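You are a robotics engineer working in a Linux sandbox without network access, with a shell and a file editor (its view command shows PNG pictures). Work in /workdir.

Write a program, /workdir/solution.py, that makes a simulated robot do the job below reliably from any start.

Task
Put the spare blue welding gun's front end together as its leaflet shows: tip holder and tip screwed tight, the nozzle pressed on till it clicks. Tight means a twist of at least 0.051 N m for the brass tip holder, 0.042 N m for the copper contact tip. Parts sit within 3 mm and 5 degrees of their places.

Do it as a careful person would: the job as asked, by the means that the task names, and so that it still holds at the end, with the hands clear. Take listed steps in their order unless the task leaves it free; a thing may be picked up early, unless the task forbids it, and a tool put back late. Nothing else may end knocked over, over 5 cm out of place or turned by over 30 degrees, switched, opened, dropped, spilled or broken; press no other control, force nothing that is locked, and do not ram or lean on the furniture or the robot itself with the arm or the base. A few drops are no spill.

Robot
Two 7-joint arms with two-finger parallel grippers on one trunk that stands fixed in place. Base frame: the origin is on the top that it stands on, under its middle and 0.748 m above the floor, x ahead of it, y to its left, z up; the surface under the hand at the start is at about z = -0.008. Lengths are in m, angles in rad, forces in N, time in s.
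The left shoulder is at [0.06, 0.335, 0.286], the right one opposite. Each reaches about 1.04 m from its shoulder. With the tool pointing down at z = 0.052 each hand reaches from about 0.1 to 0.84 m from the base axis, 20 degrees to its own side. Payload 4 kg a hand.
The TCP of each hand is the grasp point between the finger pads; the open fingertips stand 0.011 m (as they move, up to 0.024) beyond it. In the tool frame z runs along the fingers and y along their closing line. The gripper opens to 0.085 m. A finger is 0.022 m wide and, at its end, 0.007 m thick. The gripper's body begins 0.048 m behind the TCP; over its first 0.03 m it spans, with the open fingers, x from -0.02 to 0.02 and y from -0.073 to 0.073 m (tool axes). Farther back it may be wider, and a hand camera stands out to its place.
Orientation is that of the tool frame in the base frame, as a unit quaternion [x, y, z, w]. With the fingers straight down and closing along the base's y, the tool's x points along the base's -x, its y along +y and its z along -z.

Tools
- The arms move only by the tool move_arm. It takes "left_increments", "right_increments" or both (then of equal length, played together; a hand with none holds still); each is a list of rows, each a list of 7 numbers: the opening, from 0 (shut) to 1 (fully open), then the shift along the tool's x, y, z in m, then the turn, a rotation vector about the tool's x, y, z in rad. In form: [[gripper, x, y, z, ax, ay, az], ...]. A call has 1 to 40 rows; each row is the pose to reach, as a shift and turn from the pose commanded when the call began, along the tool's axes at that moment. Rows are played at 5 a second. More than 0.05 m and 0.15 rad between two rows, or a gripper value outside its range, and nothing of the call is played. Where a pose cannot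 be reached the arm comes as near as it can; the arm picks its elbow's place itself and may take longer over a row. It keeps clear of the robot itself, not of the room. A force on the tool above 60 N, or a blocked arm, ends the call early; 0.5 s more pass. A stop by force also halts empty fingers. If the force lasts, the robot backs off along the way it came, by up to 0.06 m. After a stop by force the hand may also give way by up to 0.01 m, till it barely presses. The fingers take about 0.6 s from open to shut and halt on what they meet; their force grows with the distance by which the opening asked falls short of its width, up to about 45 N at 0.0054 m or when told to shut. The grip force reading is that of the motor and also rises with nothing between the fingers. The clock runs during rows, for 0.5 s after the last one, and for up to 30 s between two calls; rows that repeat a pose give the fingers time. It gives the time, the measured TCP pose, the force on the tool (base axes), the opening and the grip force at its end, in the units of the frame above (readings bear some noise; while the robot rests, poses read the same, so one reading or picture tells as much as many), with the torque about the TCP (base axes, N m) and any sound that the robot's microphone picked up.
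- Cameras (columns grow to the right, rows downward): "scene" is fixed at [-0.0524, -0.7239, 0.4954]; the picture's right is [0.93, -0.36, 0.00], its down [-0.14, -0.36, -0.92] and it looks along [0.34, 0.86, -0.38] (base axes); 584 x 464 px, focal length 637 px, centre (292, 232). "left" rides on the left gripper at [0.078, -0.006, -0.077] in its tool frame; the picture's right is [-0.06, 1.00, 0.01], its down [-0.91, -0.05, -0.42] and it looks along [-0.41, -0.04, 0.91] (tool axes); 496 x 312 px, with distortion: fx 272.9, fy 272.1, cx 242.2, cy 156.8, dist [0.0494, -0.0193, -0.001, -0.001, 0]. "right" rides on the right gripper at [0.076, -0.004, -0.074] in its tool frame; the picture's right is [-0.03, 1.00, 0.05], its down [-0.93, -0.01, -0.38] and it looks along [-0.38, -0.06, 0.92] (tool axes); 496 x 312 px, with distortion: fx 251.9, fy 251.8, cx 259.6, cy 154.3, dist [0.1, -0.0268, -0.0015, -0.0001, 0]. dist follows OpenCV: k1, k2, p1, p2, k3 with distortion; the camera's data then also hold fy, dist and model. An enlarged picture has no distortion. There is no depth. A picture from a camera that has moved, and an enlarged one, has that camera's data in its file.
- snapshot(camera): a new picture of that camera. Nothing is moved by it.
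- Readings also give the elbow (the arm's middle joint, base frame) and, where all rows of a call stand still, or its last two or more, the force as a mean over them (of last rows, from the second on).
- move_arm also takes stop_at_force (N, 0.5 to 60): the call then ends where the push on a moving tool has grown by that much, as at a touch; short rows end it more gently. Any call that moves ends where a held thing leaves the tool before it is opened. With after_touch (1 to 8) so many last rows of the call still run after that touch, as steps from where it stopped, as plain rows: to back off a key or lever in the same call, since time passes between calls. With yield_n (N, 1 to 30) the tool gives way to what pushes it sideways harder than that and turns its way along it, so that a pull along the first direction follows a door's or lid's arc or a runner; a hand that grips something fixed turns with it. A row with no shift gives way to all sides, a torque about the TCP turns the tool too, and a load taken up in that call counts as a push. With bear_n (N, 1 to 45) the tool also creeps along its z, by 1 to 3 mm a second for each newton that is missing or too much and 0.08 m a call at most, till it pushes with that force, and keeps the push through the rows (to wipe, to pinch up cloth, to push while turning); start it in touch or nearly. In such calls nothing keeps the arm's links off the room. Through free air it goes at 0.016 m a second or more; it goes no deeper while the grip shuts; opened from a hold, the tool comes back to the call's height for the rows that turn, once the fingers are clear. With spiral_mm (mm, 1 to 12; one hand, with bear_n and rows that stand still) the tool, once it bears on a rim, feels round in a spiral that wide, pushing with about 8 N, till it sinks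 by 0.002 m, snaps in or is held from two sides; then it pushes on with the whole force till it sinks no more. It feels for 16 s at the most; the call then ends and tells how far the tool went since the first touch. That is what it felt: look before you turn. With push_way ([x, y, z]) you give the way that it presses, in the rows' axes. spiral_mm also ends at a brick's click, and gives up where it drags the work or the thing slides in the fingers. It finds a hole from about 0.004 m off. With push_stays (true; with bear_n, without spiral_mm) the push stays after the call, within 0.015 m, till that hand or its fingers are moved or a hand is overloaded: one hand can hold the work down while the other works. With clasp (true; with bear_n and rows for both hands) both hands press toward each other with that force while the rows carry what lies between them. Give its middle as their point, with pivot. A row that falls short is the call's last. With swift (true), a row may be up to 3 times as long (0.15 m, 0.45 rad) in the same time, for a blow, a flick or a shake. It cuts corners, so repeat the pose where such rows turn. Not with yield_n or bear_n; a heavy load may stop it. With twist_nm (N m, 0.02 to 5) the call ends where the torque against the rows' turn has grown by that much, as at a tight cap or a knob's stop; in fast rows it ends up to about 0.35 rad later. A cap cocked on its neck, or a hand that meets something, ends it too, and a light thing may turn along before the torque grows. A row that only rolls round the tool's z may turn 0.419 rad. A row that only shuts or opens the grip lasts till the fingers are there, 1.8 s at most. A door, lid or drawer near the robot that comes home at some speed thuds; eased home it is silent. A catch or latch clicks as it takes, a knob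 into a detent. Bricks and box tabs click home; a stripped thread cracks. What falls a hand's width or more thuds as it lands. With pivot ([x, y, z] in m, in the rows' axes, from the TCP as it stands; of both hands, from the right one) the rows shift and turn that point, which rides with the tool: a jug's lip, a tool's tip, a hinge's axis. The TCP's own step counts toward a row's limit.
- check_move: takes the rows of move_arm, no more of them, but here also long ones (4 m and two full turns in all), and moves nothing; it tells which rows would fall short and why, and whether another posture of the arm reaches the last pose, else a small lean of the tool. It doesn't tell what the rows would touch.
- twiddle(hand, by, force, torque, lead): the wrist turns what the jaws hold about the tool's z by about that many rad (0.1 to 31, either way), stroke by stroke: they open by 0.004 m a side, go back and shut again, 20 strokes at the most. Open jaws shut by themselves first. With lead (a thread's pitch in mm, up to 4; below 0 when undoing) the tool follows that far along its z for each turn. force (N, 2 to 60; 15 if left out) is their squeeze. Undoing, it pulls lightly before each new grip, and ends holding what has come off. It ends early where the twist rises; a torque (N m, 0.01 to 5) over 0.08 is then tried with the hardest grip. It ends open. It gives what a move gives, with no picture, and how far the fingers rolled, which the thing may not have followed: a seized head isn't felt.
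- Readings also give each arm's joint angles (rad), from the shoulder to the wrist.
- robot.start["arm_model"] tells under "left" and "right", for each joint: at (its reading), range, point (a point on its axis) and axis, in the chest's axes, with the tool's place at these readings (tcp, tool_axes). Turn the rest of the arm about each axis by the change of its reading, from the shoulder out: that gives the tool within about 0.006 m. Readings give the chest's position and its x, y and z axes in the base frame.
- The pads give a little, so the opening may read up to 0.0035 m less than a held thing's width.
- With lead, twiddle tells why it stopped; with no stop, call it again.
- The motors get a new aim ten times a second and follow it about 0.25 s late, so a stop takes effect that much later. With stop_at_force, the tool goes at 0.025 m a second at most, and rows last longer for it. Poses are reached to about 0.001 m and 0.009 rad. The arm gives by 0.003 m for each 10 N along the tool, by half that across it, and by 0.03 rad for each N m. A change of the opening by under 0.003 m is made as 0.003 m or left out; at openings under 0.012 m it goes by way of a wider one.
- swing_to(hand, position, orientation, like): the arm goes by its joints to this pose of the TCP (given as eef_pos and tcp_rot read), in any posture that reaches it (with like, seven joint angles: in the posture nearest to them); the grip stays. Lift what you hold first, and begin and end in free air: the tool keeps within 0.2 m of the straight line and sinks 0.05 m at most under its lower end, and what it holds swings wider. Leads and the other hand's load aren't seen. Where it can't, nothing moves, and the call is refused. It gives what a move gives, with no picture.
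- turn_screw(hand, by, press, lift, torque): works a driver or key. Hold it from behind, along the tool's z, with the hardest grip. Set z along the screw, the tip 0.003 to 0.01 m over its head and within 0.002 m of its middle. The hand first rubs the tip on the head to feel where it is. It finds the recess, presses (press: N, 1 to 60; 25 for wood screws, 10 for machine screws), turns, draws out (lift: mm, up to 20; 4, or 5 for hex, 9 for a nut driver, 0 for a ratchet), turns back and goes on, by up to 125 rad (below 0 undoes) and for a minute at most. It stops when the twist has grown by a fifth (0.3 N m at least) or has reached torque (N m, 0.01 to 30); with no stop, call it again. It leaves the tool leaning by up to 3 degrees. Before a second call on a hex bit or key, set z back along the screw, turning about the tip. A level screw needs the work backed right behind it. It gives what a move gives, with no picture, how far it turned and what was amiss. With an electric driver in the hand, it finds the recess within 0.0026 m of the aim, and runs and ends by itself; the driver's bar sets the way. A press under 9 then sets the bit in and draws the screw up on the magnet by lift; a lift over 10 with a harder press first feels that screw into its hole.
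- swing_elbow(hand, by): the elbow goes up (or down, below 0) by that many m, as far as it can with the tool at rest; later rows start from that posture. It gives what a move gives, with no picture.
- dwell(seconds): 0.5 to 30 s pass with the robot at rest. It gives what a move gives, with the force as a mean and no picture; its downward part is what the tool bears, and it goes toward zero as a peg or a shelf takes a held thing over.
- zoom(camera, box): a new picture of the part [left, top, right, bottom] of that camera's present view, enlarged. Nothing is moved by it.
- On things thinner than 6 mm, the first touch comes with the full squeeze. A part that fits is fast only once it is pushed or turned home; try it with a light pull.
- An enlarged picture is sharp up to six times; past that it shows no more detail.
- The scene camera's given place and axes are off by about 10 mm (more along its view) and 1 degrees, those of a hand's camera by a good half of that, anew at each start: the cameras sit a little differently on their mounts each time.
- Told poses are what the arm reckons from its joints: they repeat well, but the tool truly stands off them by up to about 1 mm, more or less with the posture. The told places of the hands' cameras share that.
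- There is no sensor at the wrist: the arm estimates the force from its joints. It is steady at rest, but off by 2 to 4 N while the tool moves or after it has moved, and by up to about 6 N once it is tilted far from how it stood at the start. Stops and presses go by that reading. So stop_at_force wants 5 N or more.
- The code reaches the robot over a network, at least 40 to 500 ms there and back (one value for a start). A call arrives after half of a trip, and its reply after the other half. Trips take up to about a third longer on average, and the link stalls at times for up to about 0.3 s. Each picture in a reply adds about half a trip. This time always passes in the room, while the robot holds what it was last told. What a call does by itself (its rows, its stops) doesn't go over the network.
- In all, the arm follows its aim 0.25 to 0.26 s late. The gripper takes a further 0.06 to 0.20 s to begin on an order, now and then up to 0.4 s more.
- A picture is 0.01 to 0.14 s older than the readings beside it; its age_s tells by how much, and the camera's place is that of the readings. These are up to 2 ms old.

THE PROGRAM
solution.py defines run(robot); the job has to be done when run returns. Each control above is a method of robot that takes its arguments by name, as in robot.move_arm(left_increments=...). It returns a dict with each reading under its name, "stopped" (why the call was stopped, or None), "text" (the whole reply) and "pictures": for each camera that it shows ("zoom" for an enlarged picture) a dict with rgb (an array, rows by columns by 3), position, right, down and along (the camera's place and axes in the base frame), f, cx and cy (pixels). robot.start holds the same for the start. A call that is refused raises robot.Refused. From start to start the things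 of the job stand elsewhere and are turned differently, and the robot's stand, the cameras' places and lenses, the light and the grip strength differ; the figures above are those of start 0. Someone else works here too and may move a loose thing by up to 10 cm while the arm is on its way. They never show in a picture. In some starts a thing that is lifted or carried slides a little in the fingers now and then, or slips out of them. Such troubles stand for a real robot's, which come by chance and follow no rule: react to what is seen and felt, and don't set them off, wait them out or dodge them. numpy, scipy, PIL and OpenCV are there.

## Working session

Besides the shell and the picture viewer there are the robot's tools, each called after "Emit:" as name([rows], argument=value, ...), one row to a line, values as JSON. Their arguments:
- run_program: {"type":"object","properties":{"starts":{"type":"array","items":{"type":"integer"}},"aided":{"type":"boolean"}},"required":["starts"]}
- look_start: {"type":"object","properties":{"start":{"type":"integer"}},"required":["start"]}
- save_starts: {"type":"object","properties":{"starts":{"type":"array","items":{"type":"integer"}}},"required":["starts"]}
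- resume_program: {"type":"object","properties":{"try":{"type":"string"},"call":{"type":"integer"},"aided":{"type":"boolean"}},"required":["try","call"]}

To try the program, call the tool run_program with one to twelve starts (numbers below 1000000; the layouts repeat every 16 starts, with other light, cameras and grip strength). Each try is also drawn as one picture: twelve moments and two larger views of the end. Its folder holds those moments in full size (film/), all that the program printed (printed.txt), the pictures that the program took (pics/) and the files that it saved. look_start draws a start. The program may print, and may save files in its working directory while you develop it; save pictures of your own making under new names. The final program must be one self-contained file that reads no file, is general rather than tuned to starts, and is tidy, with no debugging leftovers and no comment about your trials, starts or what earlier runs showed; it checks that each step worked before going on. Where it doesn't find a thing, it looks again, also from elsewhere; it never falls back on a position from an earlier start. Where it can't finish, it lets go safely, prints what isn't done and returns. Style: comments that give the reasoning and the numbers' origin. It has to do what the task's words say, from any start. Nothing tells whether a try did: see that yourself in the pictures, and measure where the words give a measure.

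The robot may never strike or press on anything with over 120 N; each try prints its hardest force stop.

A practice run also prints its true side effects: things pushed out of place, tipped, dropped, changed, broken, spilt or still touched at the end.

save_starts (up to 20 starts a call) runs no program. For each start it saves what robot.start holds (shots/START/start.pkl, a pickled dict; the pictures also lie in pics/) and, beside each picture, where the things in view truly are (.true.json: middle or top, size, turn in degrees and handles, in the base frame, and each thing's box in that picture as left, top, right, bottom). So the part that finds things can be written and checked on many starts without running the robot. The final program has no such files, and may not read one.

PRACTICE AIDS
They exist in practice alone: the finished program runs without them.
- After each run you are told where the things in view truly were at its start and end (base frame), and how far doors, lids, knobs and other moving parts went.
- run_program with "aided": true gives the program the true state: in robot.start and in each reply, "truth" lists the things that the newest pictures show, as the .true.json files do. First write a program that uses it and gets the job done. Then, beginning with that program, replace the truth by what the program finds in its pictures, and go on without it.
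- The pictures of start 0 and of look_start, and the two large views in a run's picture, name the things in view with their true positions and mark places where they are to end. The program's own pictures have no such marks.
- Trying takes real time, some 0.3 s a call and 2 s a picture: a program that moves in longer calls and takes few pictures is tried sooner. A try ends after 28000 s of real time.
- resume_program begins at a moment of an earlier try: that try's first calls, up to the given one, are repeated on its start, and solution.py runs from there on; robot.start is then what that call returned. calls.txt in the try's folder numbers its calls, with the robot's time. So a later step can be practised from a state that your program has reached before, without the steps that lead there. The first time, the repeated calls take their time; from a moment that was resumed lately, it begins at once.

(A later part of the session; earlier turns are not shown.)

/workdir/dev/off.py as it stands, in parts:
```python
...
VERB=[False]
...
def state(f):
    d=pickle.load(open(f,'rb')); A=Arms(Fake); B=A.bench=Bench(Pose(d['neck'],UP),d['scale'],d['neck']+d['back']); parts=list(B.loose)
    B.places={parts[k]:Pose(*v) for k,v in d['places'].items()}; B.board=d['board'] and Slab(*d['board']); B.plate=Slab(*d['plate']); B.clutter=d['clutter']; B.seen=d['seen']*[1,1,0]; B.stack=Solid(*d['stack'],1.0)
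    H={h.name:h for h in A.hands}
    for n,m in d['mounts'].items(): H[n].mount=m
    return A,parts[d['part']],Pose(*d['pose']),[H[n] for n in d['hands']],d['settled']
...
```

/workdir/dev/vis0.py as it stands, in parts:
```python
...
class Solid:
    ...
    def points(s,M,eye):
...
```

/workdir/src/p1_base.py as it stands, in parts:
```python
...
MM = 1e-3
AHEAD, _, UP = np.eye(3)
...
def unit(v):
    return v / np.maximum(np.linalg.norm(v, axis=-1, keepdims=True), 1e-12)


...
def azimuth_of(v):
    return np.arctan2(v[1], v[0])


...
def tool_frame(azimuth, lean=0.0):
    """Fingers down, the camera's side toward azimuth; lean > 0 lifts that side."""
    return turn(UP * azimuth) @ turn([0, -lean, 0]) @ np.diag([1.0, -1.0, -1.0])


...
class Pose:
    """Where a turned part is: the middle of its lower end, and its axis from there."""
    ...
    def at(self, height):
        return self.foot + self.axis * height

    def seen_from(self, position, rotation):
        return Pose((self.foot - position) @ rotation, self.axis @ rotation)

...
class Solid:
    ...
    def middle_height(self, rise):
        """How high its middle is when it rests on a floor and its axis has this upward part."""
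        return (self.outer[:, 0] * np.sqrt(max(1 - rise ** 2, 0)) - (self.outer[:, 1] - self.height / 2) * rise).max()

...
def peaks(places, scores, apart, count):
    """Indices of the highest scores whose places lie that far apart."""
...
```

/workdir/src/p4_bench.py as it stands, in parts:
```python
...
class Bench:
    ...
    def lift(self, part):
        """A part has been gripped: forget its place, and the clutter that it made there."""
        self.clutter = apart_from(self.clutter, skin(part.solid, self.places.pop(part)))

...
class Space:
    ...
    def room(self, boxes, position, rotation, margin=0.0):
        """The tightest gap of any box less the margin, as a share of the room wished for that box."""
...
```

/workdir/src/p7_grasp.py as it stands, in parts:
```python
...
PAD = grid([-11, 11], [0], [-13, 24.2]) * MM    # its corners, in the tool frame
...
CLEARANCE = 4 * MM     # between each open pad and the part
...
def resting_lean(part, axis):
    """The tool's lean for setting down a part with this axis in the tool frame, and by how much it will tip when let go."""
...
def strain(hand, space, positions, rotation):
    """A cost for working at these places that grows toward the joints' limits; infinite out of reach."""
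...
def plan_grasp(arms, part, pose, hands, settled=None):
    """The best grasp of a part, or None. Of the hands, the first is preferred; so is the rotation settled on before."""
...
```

```bash
cd /workdir && cat src/p8_job.py
```

```text
# ---------------------------------------------------------------- the job

SQUEEZE = 4 * MM       # the opening asked falls short of a part by this much: a grip of some 35 N
TOUCH = 10.0           # N; a guarded move ends at this force, well over the 4 N that the estimate is off by


def sight_hold(part, view, pose, closing):
    """The pose of a held part in one view, or None. Between the pads it can only slide, or swivel round closing."""
    solid, middle = part.solid, pose.at(part.solid.height / 2)
    drops = np.arange(-6, 10 + 0.35 * solid.height / MM, 0.25)
    middles = middle + grid(drops, span(0.6, 0.3)) * MM @ [-UP, closing]
    sunk, score = best_pose(solid, [view], middles, [pose.axis], 0.5 * MM)
    if part.coiled:
        # Its blurred outline tells nothing of its distance, so only a slide under its own weight is looked for.
        return sunk
    across = unit(np.cross(closing, middle - view.position))
    middles = middle + grid(span(10, 0.25), span(0.3, 0.3), span(10, 2)) * MM @ [across, closing, np.cross(across, closing)]
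    # A swivel looks much like a slide along the ray, so the likeliest few are each fitted before they are compared.
    seeds = sorted((best_pose(solid, [view], middles, [turn(swivel * closing) @ pose.axis], 0.25 * MM)
                    for swivel in span(0.25, 0.05)), key=lambda seed: -seed[1])
    if max(seeds[0][1], score) < 0.15:
        return None
    # Most often it has not moved, or only sunk; anything else has to fit clearly better.
    fits = [(bonus, fit_solid(solid, [view], seed, (10 * MM,) * 3, 0.05, flanks=False)[0])
            for seed, bonus in [(pose, 0.07), (sunk, 0.05)] + [(seed, 0) for seed, _ in seeds[:4]]]
    return max(fits, key=lambda fit: fit[0] + rim_score(solid, view, fit[1]))[1]


class Job:
    """Takes the parts one by one from the bench to the gun."""

    def __init__(self, arms):
        self.arms = arms
        self.bench, self.main = measure_gun(arms)
        self.last_grasp, self.missing = None, None
        self.bearings = itertools.count(2.4, 2.4)    # in steps of the golden angle, no two are alike
        for ahead in (0.02, -0.14, 0.18):
            scan(arms, self.bench.middle + [ahead, 0, 0])

    def fit(self, part):
        """Get one part onto the gun and home, starting over from wherever it is after each mishap."""
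        last_seen, on_neck = None, False
        for _ in range(12):
            try:
                self.let_go()
                if on_neck and part not in self.bench.places and self.drive_home(part):
                    break
                if part not in self.bench.places:
                    self.search(part, last_seen)
                on_neck = False
                hand, direct = self.pick_up(part)
                if direct:
                    on_neck, last_seen = True, self.bench.neck.foot
                    self.put_on_neck(hand, part)
                else:
                    self.set_down(hand, regrip=True)
            except Trouble as trouble:
                print(f'{part.name}: {trouble}')
                note('TROUBLE', part.name, trouble)
                last_seen = trouble.place if isinstance(trouble, Lost) else last_seen
        else:
            raise Trouble(f'the {part.name} could not be fitted')
        self.bench.loose.remove(part)
        self.bench.stack = stacked(self.bench.stack, part, part.seat)

    def let_go(self):
        for hand in self.arms.hands:
            if hand.load:
                self.set_down(hand)

    # -- looking

    def search(self, part, last_seen):
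        """Look for a part where it was last seen, then all round the gun; farther out if that was in vain before.

        No two searches see the bench from quite the same side.
        """
        bench = self.bench
        asides = (0, 0.3, -0.3, 0.55, -0.55) if part is self.missing else (0, 0.3, -0.3)
        spots = [bench.middle + [ahead, aside, 0] for aside in asides for ahead in (0.04, -0.12, 0.2)]
        if last_seen is not None:
            spots = [last_seen, *sorted(spots, key=lambda spot: np.linalg.norm(spot - last_seen))]
        bearing = next(self.bearings)
        for spot in spots:
            scan(self.arms, spot + 0.025 * heading(bearing), 0.3 * np.sin(bearing), afresh=True)
            if part in bench.places:
                return
        bench.setbacks[part].clear()
        self.missing = part
        raise Trouble('it is nowhere to be seen')

    def measure_part(self, hand, part):
        """Measure a loose part closely, with the arm in the posture in which it is about to take it."""
        bench, solid, pose = self.bench, part.solid, self.bench.places[part]
        middle = pose.at(solid.height / 2)
        views = self.arms.views_round(hand, middle, 28 * MM + solid.height / 4)
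        found, score = refine(solid, views, pose, grid(span(5, 1), span(5, 1), span(6, 1.5)) * MM, 1)
        note('measure', part.name, score, (found.at(solid.height / 2) - middle) * 1e3, found.axis, truth_gap(part, found))
        if score < 0.2:
            raise bench.give_up(part, 'it is no longer where it was seen')
        standing = abs(found.axis[2]) > 0.9999
        bench.places[part] = fit_solid(solid, views, found, tilt=1e-6 if standing else 0.02, size=0.005)[0]
        bench.rebase(part)
        if bench.board and bench.board.outside(middle) < 35 * MM:
            bench.board = bench.board.fitted(views)[0]
            bench.fit_pegs(views, 8 * MM, 0.4 * MM)
        if abs(bench.plate.outside(middle)) < 35 * MM:
            bench.plate = bench.plate.fitted(views)[0]
        note('fitted', truth_gap(part, bench.places[part]))

    @staticmethod
    def measure_hold(hand):
        """Look how the held part sits between the pads. Tells whether it has slid or swivelled."""
        (part, held), (position, rotation) = hand.load, hand.pose
        middle, pose = part.solid.height / 2, held.carried_by(position, rotation)
        sight = sight_hold(part, hand.look(pose.at(middle), 16 * MM + middle), pose, rotation[:, 1])
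        if sight is None:
            note('hold', part.name, 'unseen', hold_gap(hand))
            return False
        sight = sight.seen_from(position, rotation)
        shift, swivel = (sight.at(middle) - held.at(middle)) * [1, 0, 1], np.arcsin(np.cross(held.axis, sight.axis)[1])
        # One picture is good to 0.4 mm across its ray, 1.4 mm along it and 0.013 rad.
        ray = unit((held.at(middle) - hand.mount[0]) * [1, 0, 1])
        errors = np.cross(ray, shift)[1] / (0.4 * MM), ray @ shift / (1.4 * MM), swivel / 0.013
        moved = np.abs(errors).max() > 3.5
        # If it hasn't moved, the three pictures from before the grip count for more.
        trust = 1 if moved else 0.25
        note('hold', part.name, shift * 1e3, swivel, hold_gap(hand))
        axis = turn([0, trust * swivel, 0]) @ held.axis
        hand.load = part, Pose(held.at(middle) + trust * shift - axis * middle, axis)
        if moved: note('slid', hold_gap(hand))
        return moved

    def measure_neck(self, hand):
        """The neck's pose as this arm, in its present posture, reckons it."""
        bench, stack = self.bench, self.bench.stack
        views = self.arms.views_round(hand, bench.neck.at(stack.height * 0.55), 15 * MM + 0.3 * stack.height)
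        found, score = refine(stack, views, bench.neck, grid(span(4, 1), span(4, 1), span(3, 1)) * MM, 0)
        if score < 0.15:
            raise Trouble('the neck does not look as it should')
        # The rings lie loose, up to a millimetre off centre, so only what stands out over them counts.
        rings = [part.seat + part.solid.height for part in bench.setbacks if part.reversible and part not in bench.loose]
        neck, _, support = fit_solid(stack, views, found, above=max(rings, default=-1.0) + 0.5 * MM)
        note('neck', score, support, (found.foot - bench.neck.foot) * 1e3, (neck.foot - bench.neck.foot) * 1e3)
        return neck

    def find_on_neck(self, hand, plumb, part):
        """Look at the neck from above. Gives the part's pose on it, or None if it isn't there."""
        neck, stack, solid = self.bench.neck, self.bench.stack, part.solid
        top = neck.at(stack.height + solid.height)
        # Leaning the tool brings the wrist nearer to the shoulder or farther off, where the reach calls for it.
        poses = [(top - rotation[:, 2] * 40 * MM, rotation)
                 for rotation in (tool_frame(azimuth_of(plumb[:, 0]), lean) for lean in (0, 0.2, -0.2, 0.4))]
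        self.arms.travel(hand, *next((pose for pose in poses if hand.posture(*pose, 0.3) is not None), poses[0]))
        hand.move(opening=50 * MM)
        views = self.arms.views_round(hand, neck.at(part.seat + solid.height / 2 + 5 * MM), 25 * MM + solid.height / 4)
        rises = np.arange(-3, (stack.height - part.seat) / MM + 1)
        # Short of home it may lean by some 0.07 rad, which takes a long part's middle aside.
        aside = span(max(0.07 * solid.height / 2 / MM, 1), 1)
        pose, score = refine(solid, views, Pose(neck.at(part.seat), UP), grid(aside, aside, rises) * MM, 0.07 / solid.tilt_step)
        bare, clad = (best_pose(whole, views, neck.at(whole.height / 2) + grid(*[span(1.6, 0.4)] * 3) * MM, [UP], 0.3 * MM)[1]
                      for whole in (stack, stacked(stack, part, (pose.foot - neck.foot)[2])))
        note('on neck', part.name, score, clad - bare, 'excess', ((pose.foot - neck.foot)[2] - part.seat) * 1e3, pose.axis, truth_gap(part, pose))
        # Some of the stack's own edges may pass for the part's, but then the whole fits worse with it than without.
        return fit_solid(solid, views, pose)[0] if score + clad - bare > 0.14 else None

    # -- handling

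    def pick_up(self, part):
        """Grip a loose part and lift it. Gives the hand, and whether that grip serves at the neck."""
        arms, bench = self.arms, self.bench
        grasp = plan_grasp(arms, part, bench.places[part], [self.main, arms.other(self.main)])
        for _ in range(3):
            if grasp is None:
                raise bench.give_up(part, 'there is no room for the fingers round it')
            hand, rotation = grasp.hand, grasp.rotation
            arms.travel(hand, grasp.hover(part), rotation, opening=grasp.opening)
            self.measure_part(hand, part)
            grasp = plan_grasp(arms, part, bench.places[part], [hand, arms.other(hand)], settled=rotation)
            if grasp and grasp.hand is hand and np.linalg.norm(turn_vector(rotation.T @ grasp.rotation)) < 0.3:
                break
        else:
            raise bench.give_up(part, 'no grip bears a closer look')
        hover = grasp.hover(part)
        hand.move(hover, grasp.rotation, opening=grasp.opening)
        stopped = hand.move(grasp.position, step=5 * MM, hold=2, stop_at_force=TOUCH)['stopped']
        if stopped or np.linalg.norm(hand.pose[0] - grasp.position) > 2 * MM:
            hand.move(hover, grasp.rotation)
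            hand.denied.append((hover, grasp.rotation))
            raise bench.give_up(part, 'something is in the way of the fingers')
        hand.move(opening=grasp.width - SQUEEZE, hold=5)
        # The pads give by a millimetre or two.
        if not grasp.width - 2.6 * MM < hand.width < grasp.breadth + 1 * MM:
            hand.move(opening=grasp.opening, hold=4)
            hand.move(hover)
            raise bench.give_up(part, 'the fingers did not close on it')
        bench.lift(part)
        self.last_grasp = grasp
        held = grasp.pose.seen_from(*hand.pose)
        # The pads have centred it between them and turned it flat against them.
        axis = unit(held.axis * ([0, 1, 0] if abs(held.axis[1]) > 0.7 else [1, 0, 1]))
        hand.load = part, Pose(held.at(part.solid.height / 2) * [1, 0, 1] - axis * part.solid.height / 2, axis)
        hand.move(grasp.position + UP * LIFT, step=6 * MM)
        # A part that has wedged askew can still be carried to a better place.
        return hand, grasp.direct and hand.width < grasp.width + 1 * MM

    def set_down(self, hand, regrip=False):
        """Put the held part on bare bench; with regrip, where a grip for the neck can be had."""
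        part, held = hand.load
        hands = [self.main, self.arms.other(self.main)]
        for position, rotation in free_places(self.arms, hand):
            grasp = regrip and plan_grasp(self.arms, part, held.carried_by(position, rotation), hands)
            if not regrip or grasp and grasp.direct:
                break
        else:
            position, rotation = self.last_grasp.position, self.last_grasp.rotation
        self.arms.travel(hand, position + UP * 25 * MM, rotation)
        self.lower(hand, position - UP * 1 * MM)
        self.bench.places[part] = held.carried_by(position, rotation)
        self.release(hand, part.solid.height + 15 * MM)

    @staticmethod
    def lower(hand, position):
        """Go down to a place or to a touch. Tells whether it got there."""
        return not hand.move(position, step=4 * MM, hold=2, stop_at_force=TOUCH)['stopped']

    @staticmethod
    def release(hand, rise):
        hand.load = None
        hand.move(opening=hand.width + 2.5 * CLEARANCE, hold=5)
        hand.move(hand.aim[0] + UP * rise, step=10 * MM)

    def put_on_neck(self, hand, part):
        """Thread the held part onto the neck as far as it goes by itself, and let go."""
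        arms, bench, nudge = self.arms, self.bench, 0
        for _ in range(3):
            azimuth = plan_mounting(arms, hand, part, hand.load[1])[1]
            if azimuth is None:
                raise Trouble('in this grip it cannot be brought to the neck')
            rotation = tool_frame(azimuth, upright_lean(hand.load[1].axis))
            arms.travel(hand, viewing_place(bench.neck, bench.stack, rotation, bulk(hand, 0, hand.load)[-1, 4]), rotation)
            neck = self.measure_neck(hand)
            self.measure_hold(hand)
            for _ in range(3):
                held = hand.load[1]
                rotation = tool_frame(azimuth, upright_lean(held.axis))
                base = neck.foot + nudge - rotation @ held.foot
                goal, gate = release_height(part, held), base + UP * (bench.stack.height + 10 * MM)
                if hand.aim[0][2] < gate[2]:
                    hand.move([*hand.aim[0][:2], gate[2]], rotation, hold=0)
                hand.move(gate, rotation, step=15 * MM, hold=2)
                if not self.measure_hold(hand):
                    break
            arms.link.sounds = ''
            self.lower(hand, base + UP * (goal - 0.5 * MM))
            # A thread has to be met. Any other part can't fall off once the neck is well inside it.
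            enough = goal + 2 * MM if part.pitch else bench.stack.height - max(8 * MM, 0.45 * part.solid.height)
            note('lowered', part.name, 'short', ((hand.pose[0] - base)[2] - goal) * 1e3, truth_gap(part, held.carried_by(*hand.pose)))
            # Lower than its seat, it has gone down beside the neck or slid in the fingers.
            if goal - 3 * MM < (hand.pose[0] - base)[2] <= enough:
                # Let go of, the nozzle would lean; so it is pressed on at once, if it is held from above.
                if part.clicks and rotation[2, 2] < -0.95:
                    self.press(hand)
                self.release(hand, bench.stack.height + part.solid.height - part.seat - pad_reach(held))
                return
            hand.move(gate, rotation, step=6 * MM)
            # The cameras would make the same error again, so the next try is aimed a little to one side.
            nudge = 0.7 * MM * heading(next(self.bearings))
        raise Trouble('it does not go onto the neck')

    def drive_home(self, part):
        """Screw or press a part that rests on the neck till it is seen to be home. False if it isn't there."""
        neck, height, tight = self.bench.neck, part.solid.height, False
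        width = 2 * part.solid.radius_at(np.mean(part.flank))
        # The task allows 3 mm from the seat; all of that is granted only after two tries to get nearer.
        for leeway in (1.8 * MM, 1.8 * MM, 3 * MM, 3 * MM):
            hand, plumb = plan_overhead(self.arms, part.seat + part.proud + height + 35 * MM)
            pose = self.find_on_neck(hand, plumb, part)
            if pose is None:
                return False
            rest = (pose.foot - neck.foot)[2]
            if rest < part.seat + leeway and (tight if part.pitch else self.clicked() or not part.clicks):
                return True
            if pose.axis[2] < 0.999 and not part.pitch:
                # Pads that close along its lean set it straight.
                swivel = (azimuth_of(pose.axis) - azimuth_of(plumb[:, 0])) % np.pi - np.pi / 2
                plumb = turn(UP * swivel) @ plumb
            hand.move(pose.foot + UP * (height + 32 * MM), plumb, opening=width + 2 * CLEARANCE + 0.2 * height, hold=4)
            depth = max(part.keep + 3 * MM, part.flank[1] - 20 * MM, 3 * MM)
            if not self.lower(hand, pose.foot + UP * (depth + fingertip(width))):
                raise Trouble('the fingers do not get round it on the neck')
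            if part.pitch:
                tight = self.screw(hand, part)
            elif part.clicks:
                self.press(hand)
            else:
                hand.move(opening=width - SQUEEZE, hold=5)
                self.lower(hand, hand.aim[0] - UP * (rest - part.seat))
            self.release(hand, height + 10 * MM)
        raise Trouble('it does not go home')

    @staticmethod
    def screw(hand, part):
        """Turn the part between the fingers till it is tight. Tells whether it felt so."""
        for squeeze in (15, 15, 45):
            reply = hand.link.call('twiddle', hand=hand.name, by=31, force=squeeze, lead=part.pitch, torque=part.torque)
            hand.aim, hand.opening = hand.pose, hand.width
            if reply['stopped']:
                return 'twist' in reply['stopped'] or 'too hard' in reply['stopped']
        # That was three times the thread's length. If the part is home, the pads have slid on it at their hardest grip.
        return True

    def press(self, hand):
        """Push the nozzle down harder and harder till it clicks. If the pads slide on it, the palm takes over."""
        hand.move(opening=0.0, hold=5)
        down = (-UP @ hand.aim[1]).tolist()
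        for force in (20, 32, 45):
            hand.move(bear_n=force, push_way=down, hold=12)
            if self.clicked():
                return
        # A fit may take 42 N, and the arm's estimate may be 6 N over the truth.
        hand.move(hand.aim[0] - UP * 30 * MM, step=1 * MM, stop_at_force=52)

    def clicked(self):
        return 'snap' in self.arms.link.sounds or 'click' in self.arms.link.sounds


def run(robot):
    arms, job = Arms(robot), None
    try:
        job = Job(arms)
        for part in list(job.bench.loose):
            job.fit(part)
            print(f'{part.name}: in place')
    except Trouble as trouble:
        left = arms.bench.loose if arms.bench else KIT
        print(f'Stopped: {trouble}. Not done: {", ".join(part.name for part in left)}.')
    try:
        if job:
            job.let_go()
        for hand in list(arms.at_work):
            arms.withdraw(hand)
    except Trouble as trouble:
        print(f'The hands could not be taken clear: {trouble}.')
```

```bash
cd /workdir && cat dev/off.py dev/vm.py tmp/drop.py; grep -n "nozzle" runs/044_start180/log.txt | cut -c1-220 | head -60
```

```text
import glob,pickle,time,sys,re
for f in sorted(glob.glob('/workdir/src/p*.py')): exec(compile(open(f).read(),f,'exec'))
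np.set_printoptions(suppress=True,linewidth=170,precision=4)
VERB=[False]
def note(*a):
    if VERB[0]: print('  #',*[round(float(x),4) if isinstance(x,(float,np.floating)) else x for x in a])
def load(f):
    d=pickle.load(open(f,'rb')); v=View(d,d['position'],d['rotation'],d.get('grey',np.ones(3)*50)); v.tool=d['tool']; v.width=d['width']; v.d=d; return v
def overlay(view,P=None,sc=2,gamma=0.7,col=(0,255,255),im=None):
    if im is None: im=cv2.resize((255*(view.rgb/255.)**gamma).astype('u1'),None,fx=sc,fy=sc,interpolation=cv2.INTER_CUBIC)
    if P is not None:
        for (u,v),c in zip((view.project(P)+.5)*sc,np.broadcast_to(col,(len(P),3))):
            if 0<=u<im.shape[1] and 0<=v<im.shape[0]: im[int(v),int(u)]=c
    return im
def mosaic(ims,cols,name='tmp/a.png'):
    h=max(i.shape[0] for i in ims);w=max(i.shape[1] for i in ims)
    M=np.zeros((h*-(-len(ims)//cols),w*cols,3),'u1')
    for k,i in enumerate(ims): M[k//cols*h:k//cols*h+i.shape[0],k%cols*w:k%cols*w+i.shape[1]]=i
    cv2.imwrite(name,M[...,::-1])
def views_of(run):
    A=[load(f) for f in sorted(glob.glob(f'/workdir/runs/{run}/v*.pkl'))]
    if run.startswith('019'):
        import os
        cache=f'/workdir/runs/{run}/mounts.pkl'
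        if not os.path.exists(cache):
            M={}
            for h in('left','right'):
                C=[v for v in A if v.d['who']=='calibrate' and v.d['hand']==h]; M[h]=fit_mount({v:v.width for v in C},C[0].d['told'])[0]
            pickle.dump(M,open(cache,'wb'))
        M=pickle.load(open(cache,'rb'))
        for v in A:
            e,a=v.d['mount']; Rt=v.d['rotation']@a.T; pt=v.d['position']-Rt@e; e,a=v.d['mount']=M[v.d['hand']]; v.position,v.rotation=pt+Rt@e,Rt@a
    return A
KS={0:.988,1:1.022,2:.99,3:1.06,4:.986,5:1.012,6:.982,7:1.048,8:.971,9:.972,10:.928,11:1.037,12:1.075,13:1.075,14:.98,15:1.045}
LV={0:-8,1:-7.4,2:0,3:-7.4,4:-2.2,5:-8.6,6:-8,7:-5.4,8:-3,9:-4.4,10:-5,11:-9.3,12:0,13:-3,14:-5.3,15:-1}
def truth_gap(*a): return ''
class Fake:
    start=pickle.load(open('/workdir/shots/0/start.pkl','rb')); Refused=Exception
def state(f):
    d=pickle.load(open(f,'rb')); A=Arms(Fake); B=A.bench=Bench(Pose(d['neck'],UP),d['scale'],d['neck']+d['back']); parts=list(B.loose)
    B.places={parts[k]:Pose(*v) for k,v in d['places'].items()}; B.board=d['board'] and Slab(*d['board']); B.plate=Slab(*d['plate']); B.clutter=d['clutter']; B.seen=d['seen']*[1,1,0]; B.stack=Solid(*d['stack'],1.0)
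    H={h.name:h for h in A.hands}
    for n,m in d['mounts'].items(): H[n].mount=m
    return A,parts[d['part']],Pose(*d['pose']),[H[n] for n in d['hands']],d['settled']
def scale_of(run): return pickle.load(open(f'/workdir/runs/{run}/g01.pkl','rb'))['scale']
import re
def tiles_of(run):
    A=views_of(run); ns=[int(m) for m in re.findall(r'look_down<scan v(\d+)',open(f'/workdir/runs/{run}/log.txt').read())]
    return [[A[n-1] for n in ns[i:i+4]][::-1] for i in range(0,len(ns),4)]
def confirms(run):
    n=None
    for l in open(f'/workdir/runs/{run}/log.txt'):
        m=re.search(r'confirm<scan v(\d+)',l)
        if m: n=int(m.group(1))
        if '# confirm' in l:
            name=re.search(r'confirm ([a-z ]+) ',l).group(1); a=[np.array(x.split(),float) for x in re.findall(r'\[([^\]]*)\]',l)]
            nums=[float(x) for x in l.split(name)[1].split('[')[0].split()]
            yield name,n,nums,a[0],unit(a[1]),(np.linalg.norm(a[2]) if len(a)>2 else -1)
def hold_gap(*a): return ''
# vm.py dir cols scale n n n : montage of saved views
import sys,pickle,cv2,numpy as np,glob
d,cols,sc=sys.argv[1],int(sys.argv[2]),float(sys.argv[3]); ns=[]
if not d.startswith('runs'): d=sorted(glob.glob('/workdir/runs/'+(d if '_' in d else '*_start'+d)))[-1]
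for a in sys.argv[4:]:
    ns+=list(range(int(a.split('-')[0]),int(a.split('-')[-1])+1))
ims=[]
for n in ns:
    try: v=pickle.load(open(f'{d}/v{n:03d}.pkl','rb'))
    except FileNotFoundError: continue
    im=cv2.resize((255*(v['rgb']/255.)**0.7).astype('u1'),None,fx=sc,fy=sc,interpolation=cv2.INTER_CUBIC if sc>1 else cv2.INTER_AREA)
    cv2.putText(im,f"{n} {v['hand'][0]} {v['who']}",(3,12),0,0.4,(255,255,0),1); ims.append(im)
h,w=ims[0].shape[:2]; M=np.zeros((h*-(-len(ims)//cols),w*cols,3),'u1')
for k,i in enumerate(ims): M[k//cols*h:k//cols*h+i.shape[0],k%cols*w:k%cols*w+i.shape[1]]=i[:h,:w]
cv2.imwrite('/workdir/tmp/a.png',M[...,::-1])

# dev only: let go of some parts once while they are carried
import random
DROP=set(); _cl=Hand.check_load; RNG=[None]
def _cl2(self):
    if RNG[0] is None:
        RNG[0]=random.Random(int(self.link.robot.start['pictures']['scene']['rgb'].sum()))
        DROP.update(['nozzle']+RNG[0].sample([p.name for p in KIT[:6]],2))
    who=[]; fr=sys._getframe(1)
    while fr: who.append(fr.f_code.co_name); fr=fr.f_back
    if self.load and self.load[0].name in DROP and self.width>self.opening+1.2*MM and ('views_round' in who or RNG[0].random()<0.35) and not (self.load[0].clicks and self.pose[0][2]<.14):
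        DROP.discard(self.load[0].name); note('DROPPED',self.load[0].name,self.pose[0])
        g=self.opening/FULL_OPENING
        self.link.call('move_arm',**{f'{self.name}_increments':[[g+.2,0,0,0,0,0,0]]*6})
        self.link.call('move_arm',**{f'{self.name}_increments':[[g,0,0,0,0,0,0]]*6})
    _cl(self)
Hand.check_load=_cl2
89:  # confirm nozzle 0.0025 0.2084 0.9862 1.0 [0.1175 0.0162 0.0126] [ 0.0404 -0.9992  0.    ] gap [-242.5   59.2  -38.4] tilt 0
91:  # confirm nozzle -0.0742 0.2445 0.8133 1.0 [0.2556 0.0762 0.0079] [0.0687 0.9976 0.    ] gap [-104.4  119.2  -43.1] tilt 0
93:  # confirm nozzle 0.059 0.1448 0.9344 1.0 [0.2342 0.0771 0.0108] [0.046  0.9989 0.    ] gap [-125.8  120.1  -40.2] tilt 0
95:  # confirm nozzle -0.1222 0.1113 1.0 1.0 [0.1359 0.1066 0.0068] [-0.0583 -0.9983  0.    ] gap [-224.1  149.6  -44.2] tilt 0
111:  # confirm nozzle -0.0781 0.1166 1.0 1.0 [0.0034 0.0924 0.0026] [0.0712 0.9975 0.    ] gap [-356.6  135.4  -48.4] tilt 0
113:  # confirm nozzle -0.1435 0.1268 1.0 1.0 [0.0586 0.0547 0.0041] [ 0.9846 -0.1748  0.    ] gap [-301.4   97.7  -46.9] tilt 0
115:  # confirm nozzle -0.0632 0.103 1.0 1.0 [-0.0216  0.0948  0.0037] [0.004 1.    0.   ] gap [-381.6  137.8  -47.3] tilt 0
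117:  # confirm nozzle -0.0282 0.0945 1.0 1.0 [ 0.0006 -0.0946  0.0082] [ 0.0194 -0.9998  0.    ] gap [-359.4  -51.6  -42.8] tilt 0
129:  # confirm nozzle 0.2506 0.4755 1.0 0.4855 [ 0.3582 -0.0437  0.0536] [0. 0. 1.] gap [-1.8 -0.7  2.6] tilt 0
268:  # confirm nozzle 0.2014 0.4018 0.9035 0.4844 [ 0.3582 -0.0437  0.0536] [0. 0. 1.] gap [-1.8 -0.7  2.6] tilt 0
558:  # grasp nozzle right cost 0.2888 room 1.0 w 0.0245 0.0325 az 0.7854 lean 0.0 mid [ 0.      0.     20.5101] True
569:  # measure nozzle 0.438 [ 1.4  0.4 -0.9] [0. 0. 1.] gap [-0.4 -0.3  1.7] tilt 0
572:  # grasp nozzle right cost 0.2927 room 1.0 w 0.0245 0.0325 az 0.8861 lean 0.0 mid [ 0.     -0.     20.5101] True
582:  # DROPPED nozzle [0.2483 0.0075 0.2955]
585:  # TROUBLE nozzle it slipped out of the fingers
595:  # on neck nozzle 0.1078 -0.435 excess -5.2863 [0.042  0.0629 0.9971] gap [170.5  59.8 150.1] tilt 90
608:  # confirm nozzle -0.0857 0.2448 1.0 1.0 [0.345  0.0146 0.0096] [ 0.4444 -0.8958  0.    ] gap [283.   14.6  -0.4] tilt 90
610:  # confirm nozzle -0.1639 0.1739 1.0 1.0 [ 0.2263 -0.0416  0.0033] [ 0.4758 -0.8796  0.    ] gap [164.3 -41.6  -6.7] tilt 90
612:  # confirm nozzle -0.063 0.1867 1.0 1.0 [ 0.2501 -0.0295  0.0103] [-0.4327  0.9015  0.    ] gap [188.1 -29.5   0.3] tilt 90
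614:  # confirm nozzle -0.0463 0.1723 1.0 1.0 [ 0.3684 -0.0475  0.0063] [-0.5549  0.8319  0.    ] gap [306.4 -47.5  -3.7] tilt 90
627:  # confirm nozzle -0.0865 0.2301 1.0 1.0 [0.3453 0.0137 0.0096] [ 0.45  -0.893  0.   ] gap [283.3  13.7  -0.4] tilt 90
629:  # confirm nozzle -0.0789 0.2228 0.815 1.0 [0.2551 0.0756 0.0052] [0.0687 0.9976 0.    ] gap [193.1  75.6  -4.8] tilt 90
631:  # confirm nozzle -0.1976 0.1608 1.0 1.0 [ 0.2283 -0.0417  0.0082] [ 0.4609 -0.8874  0.    ] gap [166.3 -41.7  -1.8] tilt 90
633:  # confirm nozzle -0.0746 0.1828 1.0 1.0 [ 0.252  -0.0309  0.0136] [-0.4312  0.9023  0.    ] gap [190.  -30.9   3.6] tilt 90
645:  # confirm nozzle -0.4386 0.4472 1.0 1.0 [ 0.0608 -0.002   0.0117] [-0.3516  0.9361  0.    ] gap [-1.2 -2.   1.7] tilt 90
646:  # grasp nozzle left cost 4.8548 room 0.9168 w 0.0245 0.0522 az -0.9497 lean -0.6632 mid [-27.1007  -5.1347  40.798 ] False
665:  # measure nozzle 0.4185 [ 1.8  2.2 -0.9] [-0.3614  0.9324  0.    ] gap [0.6 0.2 0.8] tilt 90
667:  # grasp nozzle left cost 4.6918 room 0.9782 w 0.0245 0.0522 az -0.943 lean -0.6632 mid [-27.0792  -5.1347  40.8255] False
681:  # grasp nozzle left cost 3.98 room 0.7682 w 0.0245 0.0325 az -0.943 lean -0.6632 mid [-25.6268   0.      39.2227] False
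694:  # measure nozzle 0.3161 [4.8 5.2 0. ] [-0.4993  0.8664  0.    ] gap [0.3 0.6 0.8] tilt 90
696:  # grasp nozzle left cost 4.0839 room 0.657 w 0.0245 0.0325 az -1.0704 lean -0.6632 mid [-27.6054   0.      40.25  ] False
710:  # grasp nozzle left cost 4.2707 room 0.8309 w 0.0245 0.0325 az -1.0704 lean -0.6632 mid [-29.6278   0.      42.2215] False
724:  # measure nozzle 0.4141 [ 0.6 -0.6  0. ] [-0.4798  0.8774  0.    ] gap [-0.2  0.7  0.7] tilt 90
726:  # grasp nozzle left cost 4.0399 room 0.6852 w 0.0245 0.0325 az -1.0706 lean -0.6632 mid [-27.593    0.      40.2658] False
740:  # grasp nozzle left cost 4.189 room 0.6845 w 0.0245 0.0325 az -1.0706 lean -0.6632 mid [-27.6036  -0.      40.2523] False
754:  # measure nozzle 0.4196 [-0.  0.  0.] [-0.4796  0.8775  0.    ] gap [-0.4  0.9  0.6] tilt 90
756:  # grasp nozzle left cost 3.9845 room 0.7207 w 0.0245 0.0325 az -1.0704 lean -0.6632 mid [-27.6068   0.      40.2482] False
770:  # grasp nozzle left cost 4.1624 room 0.7081 w 0.0245 0.0325 az -1.0704 lean -0.6632 mid [-27.5588   0.      40.3092] False
784:  # measure nozzle 0.4294 [ 0.2  0.2 -0.6] [-0.4798  0.8774  0.    ] gap [-0.9  2.   0.2] tilt 90
786:  # grasp nozzle left cost 3.9678 room 0.7349 w 0.0245 0.0325 az -1.0693 lean -0.6632 mid [-27.5928   0.      40.266 ] False
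800:  # grasp nozzle left cost 4.1714 room 0.6984 w 0.0245 0.0325 az -1.0693 lean -0.6632 mid [-27.5835  -0.      40.2779] False
814:  # measure nozzle 0.4047 [ 1.2 -1.8  0.6] [-0.4808  0.8769  0.    ] gap [0.3 0.3 0.7] tilt 90
816:  # grasp nozzle left cost 3.8802 room 0.9725 w 0.0245 0.0325 az -1.0702 lean -0.6632 mid [-27.6635   0.      41.1757] False
830:  # grasp nozzle left cost 4.0275 room 0.9727 w 0.0245 0.0325 az -1.0702 lean -0.6632 mid [-27.6343   0.      41.2131] False
844:  # measure nozzle 0.4325 [ 1.  -0.6  0. ] [-0.4799  0.8773  0.    ] gap [0.2 0.7 0.9] tilt 90
846:  # grasp nozzle left cost 3.8232 room 0.7772 w 0.0245 0.0325 az -1.069 lean -0.6632 mid [-25.5937   0.      39.2649] False
860:  # grasp nozzle left cost 4.005 room 0.7513 w 0.0245 0.0325 az -1.069 lean -0.6632 mid [-25.5879  -0.      39.2722] False
874:  # measure nozzle 0.4099 [ 0.2  0.2 -0.6] [-0.481   0.8767  0.    ] gap [-0.7  1.1  0.2] tilt 90
876:  # grasp nozzle left cost 3.88 room 0.9664 w 0.0245 0.0325 az -1.0693 lean -0.6632 mid [-27.6522   0.      41.1902] False
890:  # grasp nozzle left cost 4.0214 room 0.8151 w 0.0245 0.0325 az -1.0693 lean -0.6632 mid [-27.6663   0.      40.172 ] False
904:  # measure nozzle 0.4284 [ 0.6 -0.8  0. ] [-0.4808  0.8769  0.    ] gap [-0.6  1.1  0.3] tilt 90
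906:  # grasp nozzle left cost 3.8156 room 0.784 w 0.0245 0.0325 az -1.073 lean -0.6632 mid [-25.5935  -0.      39.2651] False
920:  # grasp nozzle left cost 3.9626 room 0.7839 w 0.0245 0.0325 az -1.073 lean -0.6632 mid [-25.6078   0.      39.2469] False
934:  # measure nozzle 0.4367 [ 0.6 -0.2  0. ] [-0.4775  0.8786  0.    ] gap [-0.8  0.7  0.6] tilt 90
936:  # grasp nozzle left cost 3.7526 room 0.8506 w 0.0245 0.0325 az -1.0757 lean -0.6632 mid [-25.6031  -0.      39.2529] False
950:  # grasp nozzle left cost 3.9572 room 0.7899 w 0.0245 0.0325 az -1.0757 lean -0.6632 mid [-25.6028  -0.      39.2533] False
963:  # measure nozzle 0.4481 [ 1.  -0.2  0. ] [-0.4659  0.8849  0.    ] gap [0.2 0.8 0.7] tilt 90
965:  # grasp nozzle left cost 3.7421 room 0.8676 w 0.0245 0.0325 az -1.0837 lean -0.6632 mid [-25.5952  -0.      39.263 ] False
```

```bash
cd /workdir && sed -n 664,684p runs/044_start180/log.txt | cut -c1-220; cat > tmp/t90.py <<'E'
exec(open('dev/off.py').read())
import os
fs=sorted(glob.glob('runs/044_start180/g*.pkl'))
for f in fs:
    A,part,pose,hands,settled=state(f)
    if part.name=='nozzle' and pose.axis[2]<.5 and settled is not None: break
print(f)
VERB[0]=True
g=plan_grasp(A,part,pose,hands,settled); hand=g.hand; bench=A.bench
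bench.lift(part)
held=g.pose.seen_from(g.position,g.rotation); axis=unit(held.axis*[1,0,1]); held=Pose(held.at(part.solid.height/2)*[1,0,1]-axis*part.solid.height/2,axis); hand.load=part,held
print(held, resting_lean(part,held.axis))
space, boxes = A.space(hand), hand.boxes(hand.width + 2.5 * CLEARANCE)
boxes=hand.boxes(0.035)
reaches = space.radii + 0.5 * np.minimum(space.points[:, 2] - bench.level, 0.14)
gaps = np.array([(np.linalg.norm(space.points[:, :2] - spot[:2], axis=1) - reaches).min() for spot in bench.seen])
merits = np.minimum(gaps, 0.06) - 0.1 * np.linalg.norm(bench.seen - bench.middle, axis=1) - (bench.seen[:, 0] < 0.12)
lean = resting_lean(part, held.axis)[0]
for index, swivel in itertools.product(peaks(bench.seen, merits, 0.05, 8), np.radians([0, 45, -45, 90, -90, 135, -135, 180])):
    spot = bench.seen[index] + UP * bench.level
    rotation = tool_frame(azimuth_of(spot - hand.shoulder) + swivel, lean)
    middle = spot + UP * part.solid.middle_height((rotation @ held.axis)[2])
    position = middle - rotation @ held.at(part.solid.height / 2)
    position[2] = max(position[2], bench.level + 1 * MM - (PAD @ rotation[2]).min())
    print(spot,round(swivel,2),round(gaps[index],3),round(space.room(boxes, position + UP * 5 * MM, rotation),2),strain(hand, space, [position, position + UP * 0.06], rotation))
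E
python3 tmp/t90.py
```

```text
524 zoom l views_round<measure_part v172
  # measure nozzle 0.4185 [ 1.8  2.2 -0.9] [-0.3614  0.9324  0.    ] gap [0.6 0.2 0.8] tilt 90
  # fitted gap [ 1.  -0.1  1. ] tilt 90
  # grasp nozzle left cost 4.6918 room 0.9782 w 0.0245 0.0522 az -0.943 lean -0.6632 mid [-27.0792  -5.1347  40.8255] False
  # plan 21 True 6.6735
525 1121.7 move_ l pick_up<fit  [105.1, -67.4, 68.0] F [-3.9, -1.8, -0.8] w 52.8  
526 1124.9 move_ l pick_up<fit {'stop_at_force': 10.0} [86.5, -40.8, 26.7] F [-1.9, -2.2, -1.0] w 52.8  
527 1127.0 move_ l pick_up<fit  [86.5, -41.1, 26.8] F [-3.0, -3.7, -0.5] w 25.2  
528 1128.6 move_ l pick_up<fit  [86.0, -40.2, 48.7] F [-1.1, -1.7, -3.5] w 24.8  
  # ROUNDABOUT -14.4 -7.2679 -7.3757
  # TIGHT ROUTE -14.4 0.1985
529 1131.7 move_ l travel<set_down  [86.2, -40.3, 198.7] F [-1.1, -1.1, -2.9] w 24.4  
530 1132.7 swing l travel<set_down  [86.3, -40.8, 198.4] F [0.7, -2.5, -2.1] w 24.4  
531 1134.6 move_ l travel<set_down  [86.6, -39.9, 51.6] F [-1.4, -2.4, -1.5] w 24.4  
532 1137.0 move_ l lower<set_down {'stop_at_force': 10.0} [88.8, -41.0, 27.5] F [-1.3, -3.8, 2.6] w 24.4 stopped in row 9 (left hand): the force on the tool changed by as much as w 
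533 1138.9 move_ l release<set_down  [88.8, -41.0, 27.5] F [-1.6, -3.7, 2.3] w 34.8  
534 1141.7 move_ l release<set_down  [88.6, -40.8, 122.5] F [-3.0, -1.8, -1.3] w 34.8  
  # grasp nozzle left cost 3.98 room 0.7682 w 0.0245 0.0325 az -0.943 lean -0.6632 mid [-25.6268   0.      39.2227] False
  # plan 22 True 5.5456
535 1148.6 move_ l travel<pick_up  [88.6, -40.7, 122.1] F [-2.9, -1.9, -1.4] w 31.6  
  # TIGHT ROUTE -0.8462 0.1592
runs/044_start180/g21.pkl
  # grasp nozzle left cost 4.7154 room 0.9005 w 0.0245 0.0522 az -0.943 lean -0.6632 mid [-27.0792  -5.1347  40.8255] False
Pose(foot=array([0.0041, 0.    , 0.0163]), axis=array([-0.7869, -0.    ,  0.6171])) (np.float64(-0.6632251157578453), np.float64(0.0018239686681154055))
[ 0.18  -0.1   -0.001] 0.0 0.057 -0.18 0.3184165163569058
[ 0.18  -0.1   -0.001] 0.79 0.057 -0.04 0.047505602359619536
[ 0.18  -0.1   -0.001] -0.79 0.057 -22.67 inf
[ 0.18  -0.1   -0.001] 1.57 0.057 0.02 0.07369644418330033
[ 0.18  -0.1   -0.001] -1.57 0.057 0.98 inf
[ 0.18  -0.1   -0.001] 2.36 0.057 -0.34 0.20780730177637297
[ 0.18  -0.1   -0.001] -2.36 0.057 -10.0 inf
[ 0.18  -0.1   -0.001] 3.14 0.057 -0.48 inf
[ 0.36   0.12  -0.001] 0.0 0.061 -12.73 inf
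[ 0.36   0.12  -0.001] 0.79 0.061 -12.56 inf
[ 0.36   0.12  -0.001] -0.79 0.061 0.5 0.04625058811880555
[ 0.36   0.12  -0.001] 1.57 0.061 -2.58 inf
[ 0.36   0.12  -0.001] -1.57 0.061 -0.67 0.07208794475716497
[ 0.36   0.12  -0.001] 2.36 0.061 1.42 inf
[ 0.36   0.12  -0.001] -2.36 0.061 -1.47 inf
[ 0.36   0.12  -0.001] 3.14 0.061 -4.53 inf
[ 0.12  -0.12  -0.001] 0.0 0.048 -4.34 inf
[ 0.12  -0.12  -0.001] 0.79 0.048 -0.2 0.0477054785785886
[ 0.12  -0.12  -0.001] -0.79 0.048 -4.9 inf
[ 0.12  -0.12  -0.001] 1.57 0.048 0.04 0.0739948164797401
[ 0.12  -0.12  -0.001] -1.57 0.048 0.41 inf
[ 0.12  -0.12  -0.001] 2.36 0.048 -0.48 0.16826697894694587
[ 0.12  -0.12  -0.001] -2.36 0.048 -10.0 inf
[ 0.12  -0.12  -0.001] 3.14 0.048 -1.95 inf
[ 0.34   0.18  -0.001] 0.0 0.062 -7.96 inf
[ 0.34   0.18  -0.001] 0.79 0.062 -13.33 inf
[ 0.34   0.18  -0.001] -0.79 0.062 0.66 0.04580207013363806
[ 0.34   0.18  -0.001] 1.57 0.062 -0.71 0.06958439701760055
[ 0.34   0.18  -0.001] -1.57 0.062 -1.61 0.070891517221528
[ 0.34   0.18  -0.001] 2.36 0.062 0.76 inf
[ 0.34   0.18  -0.001] -2.36 0.062 -1.26 inf
[ 0.34   0.18  -0.001] 3.14 0.062 -6.51 inf
[ 0.12   0.14  -0.001] 0.0 0.054 -0.07 0.028640791961989275
[ 0.12   0.14  -0.001] 0.79 0.054 -0.97 0.045222850128592534
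[ 0.12   0.14  -0.001] -0.79 0.054 -2.58 inf
[ 0.12   0.14  -0.001] 1.57 0.054 -1.33 0.23438522276423626
[ 0.12   0.14  -0.001] -1.57 0.054 -0.92 inf
[ 0.12   0.14  -0.001] 2.36 0.054 0.23 inf
[ 0.12   0.14  -0.001] -2.36 0.054 0.31 inf
[ 0.12   0.14  -0.001] 3.14 0.054 -22.67 inf
[ 0.38   0.22  -0.001] 0.0 0.064 -11.38 inf
[ 0.38   0.22  -0.001] 0.79 0.064 -11.94 inf
[ 0.38   0.22  -0.001] -0.79 0.064 -1.52 inf
[ 0.38   0.22  -0.001] 1.57 0.064 -0.93 0.0701044103743966
[ 0.38   0.22  -0.001] -1.57 0.064 0.52 0.07142845986895191
[ 0.38   0.22  -0.001] 2.36 0.064 0.52 inf
[ 0.38   0.22  -0.001] -2.36 0.064 -1.47 inf
[ 0.38   0.22  -0.001] 3.14 0.064 -4.53 inf
[ 0.18  -0.04  -0.001] 0.0 0.031 -0.11 0.02030569649058885
[ 0.18  -0.04  -0.001] 0.79 0.031 -0.1 0.045979926331192654
[ 0.18  -0.04  -0.001] -0.79 0.031 -21.75 inf
[ 0.18  -0.04  -0.001] 1.57 0.031 -0.29 0.07194423145084036
[ 0.18  -0.04  -0.001] -1.57 0.031 -2.6 inf
[ 0.18  -0.04  -0.001] 2.36 0.031 -2.67 0.5207981925263686
[ 0.18  -0.04  -0.001] -2.36 0.031 -2.7 inf
[ 0.18  -0.04  -0.001] 3.14 0.031 -3.28 inf
[ 0.22  -0.14  -0.001] 0.0 0.036 -0.39 inf
[ 0.22  -0.14  -0.001] 0.79 0.036 -0.88 0.3765425896710342
[ 0.22  -0.14  -0.001] -0.79 0.036 -11.55 inf
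[ 0.22  -0.14  -0.001] 1.57 0.036 -1.84 0.0753433067357482
[ 0.22  -0.14  -0.001] -1.57 0.036 -0.64 0.07575423126760472
[ 0.22  -0.14  -0.001] 2.36 0.036 -0.1 0.13442640699725858
[ 0.22  -0.14  -0.001] -2.36 0.036 -10.0 inf
[ 0.22  -0.14  -0.001] 3.14 0.036 -0.02 inf
```

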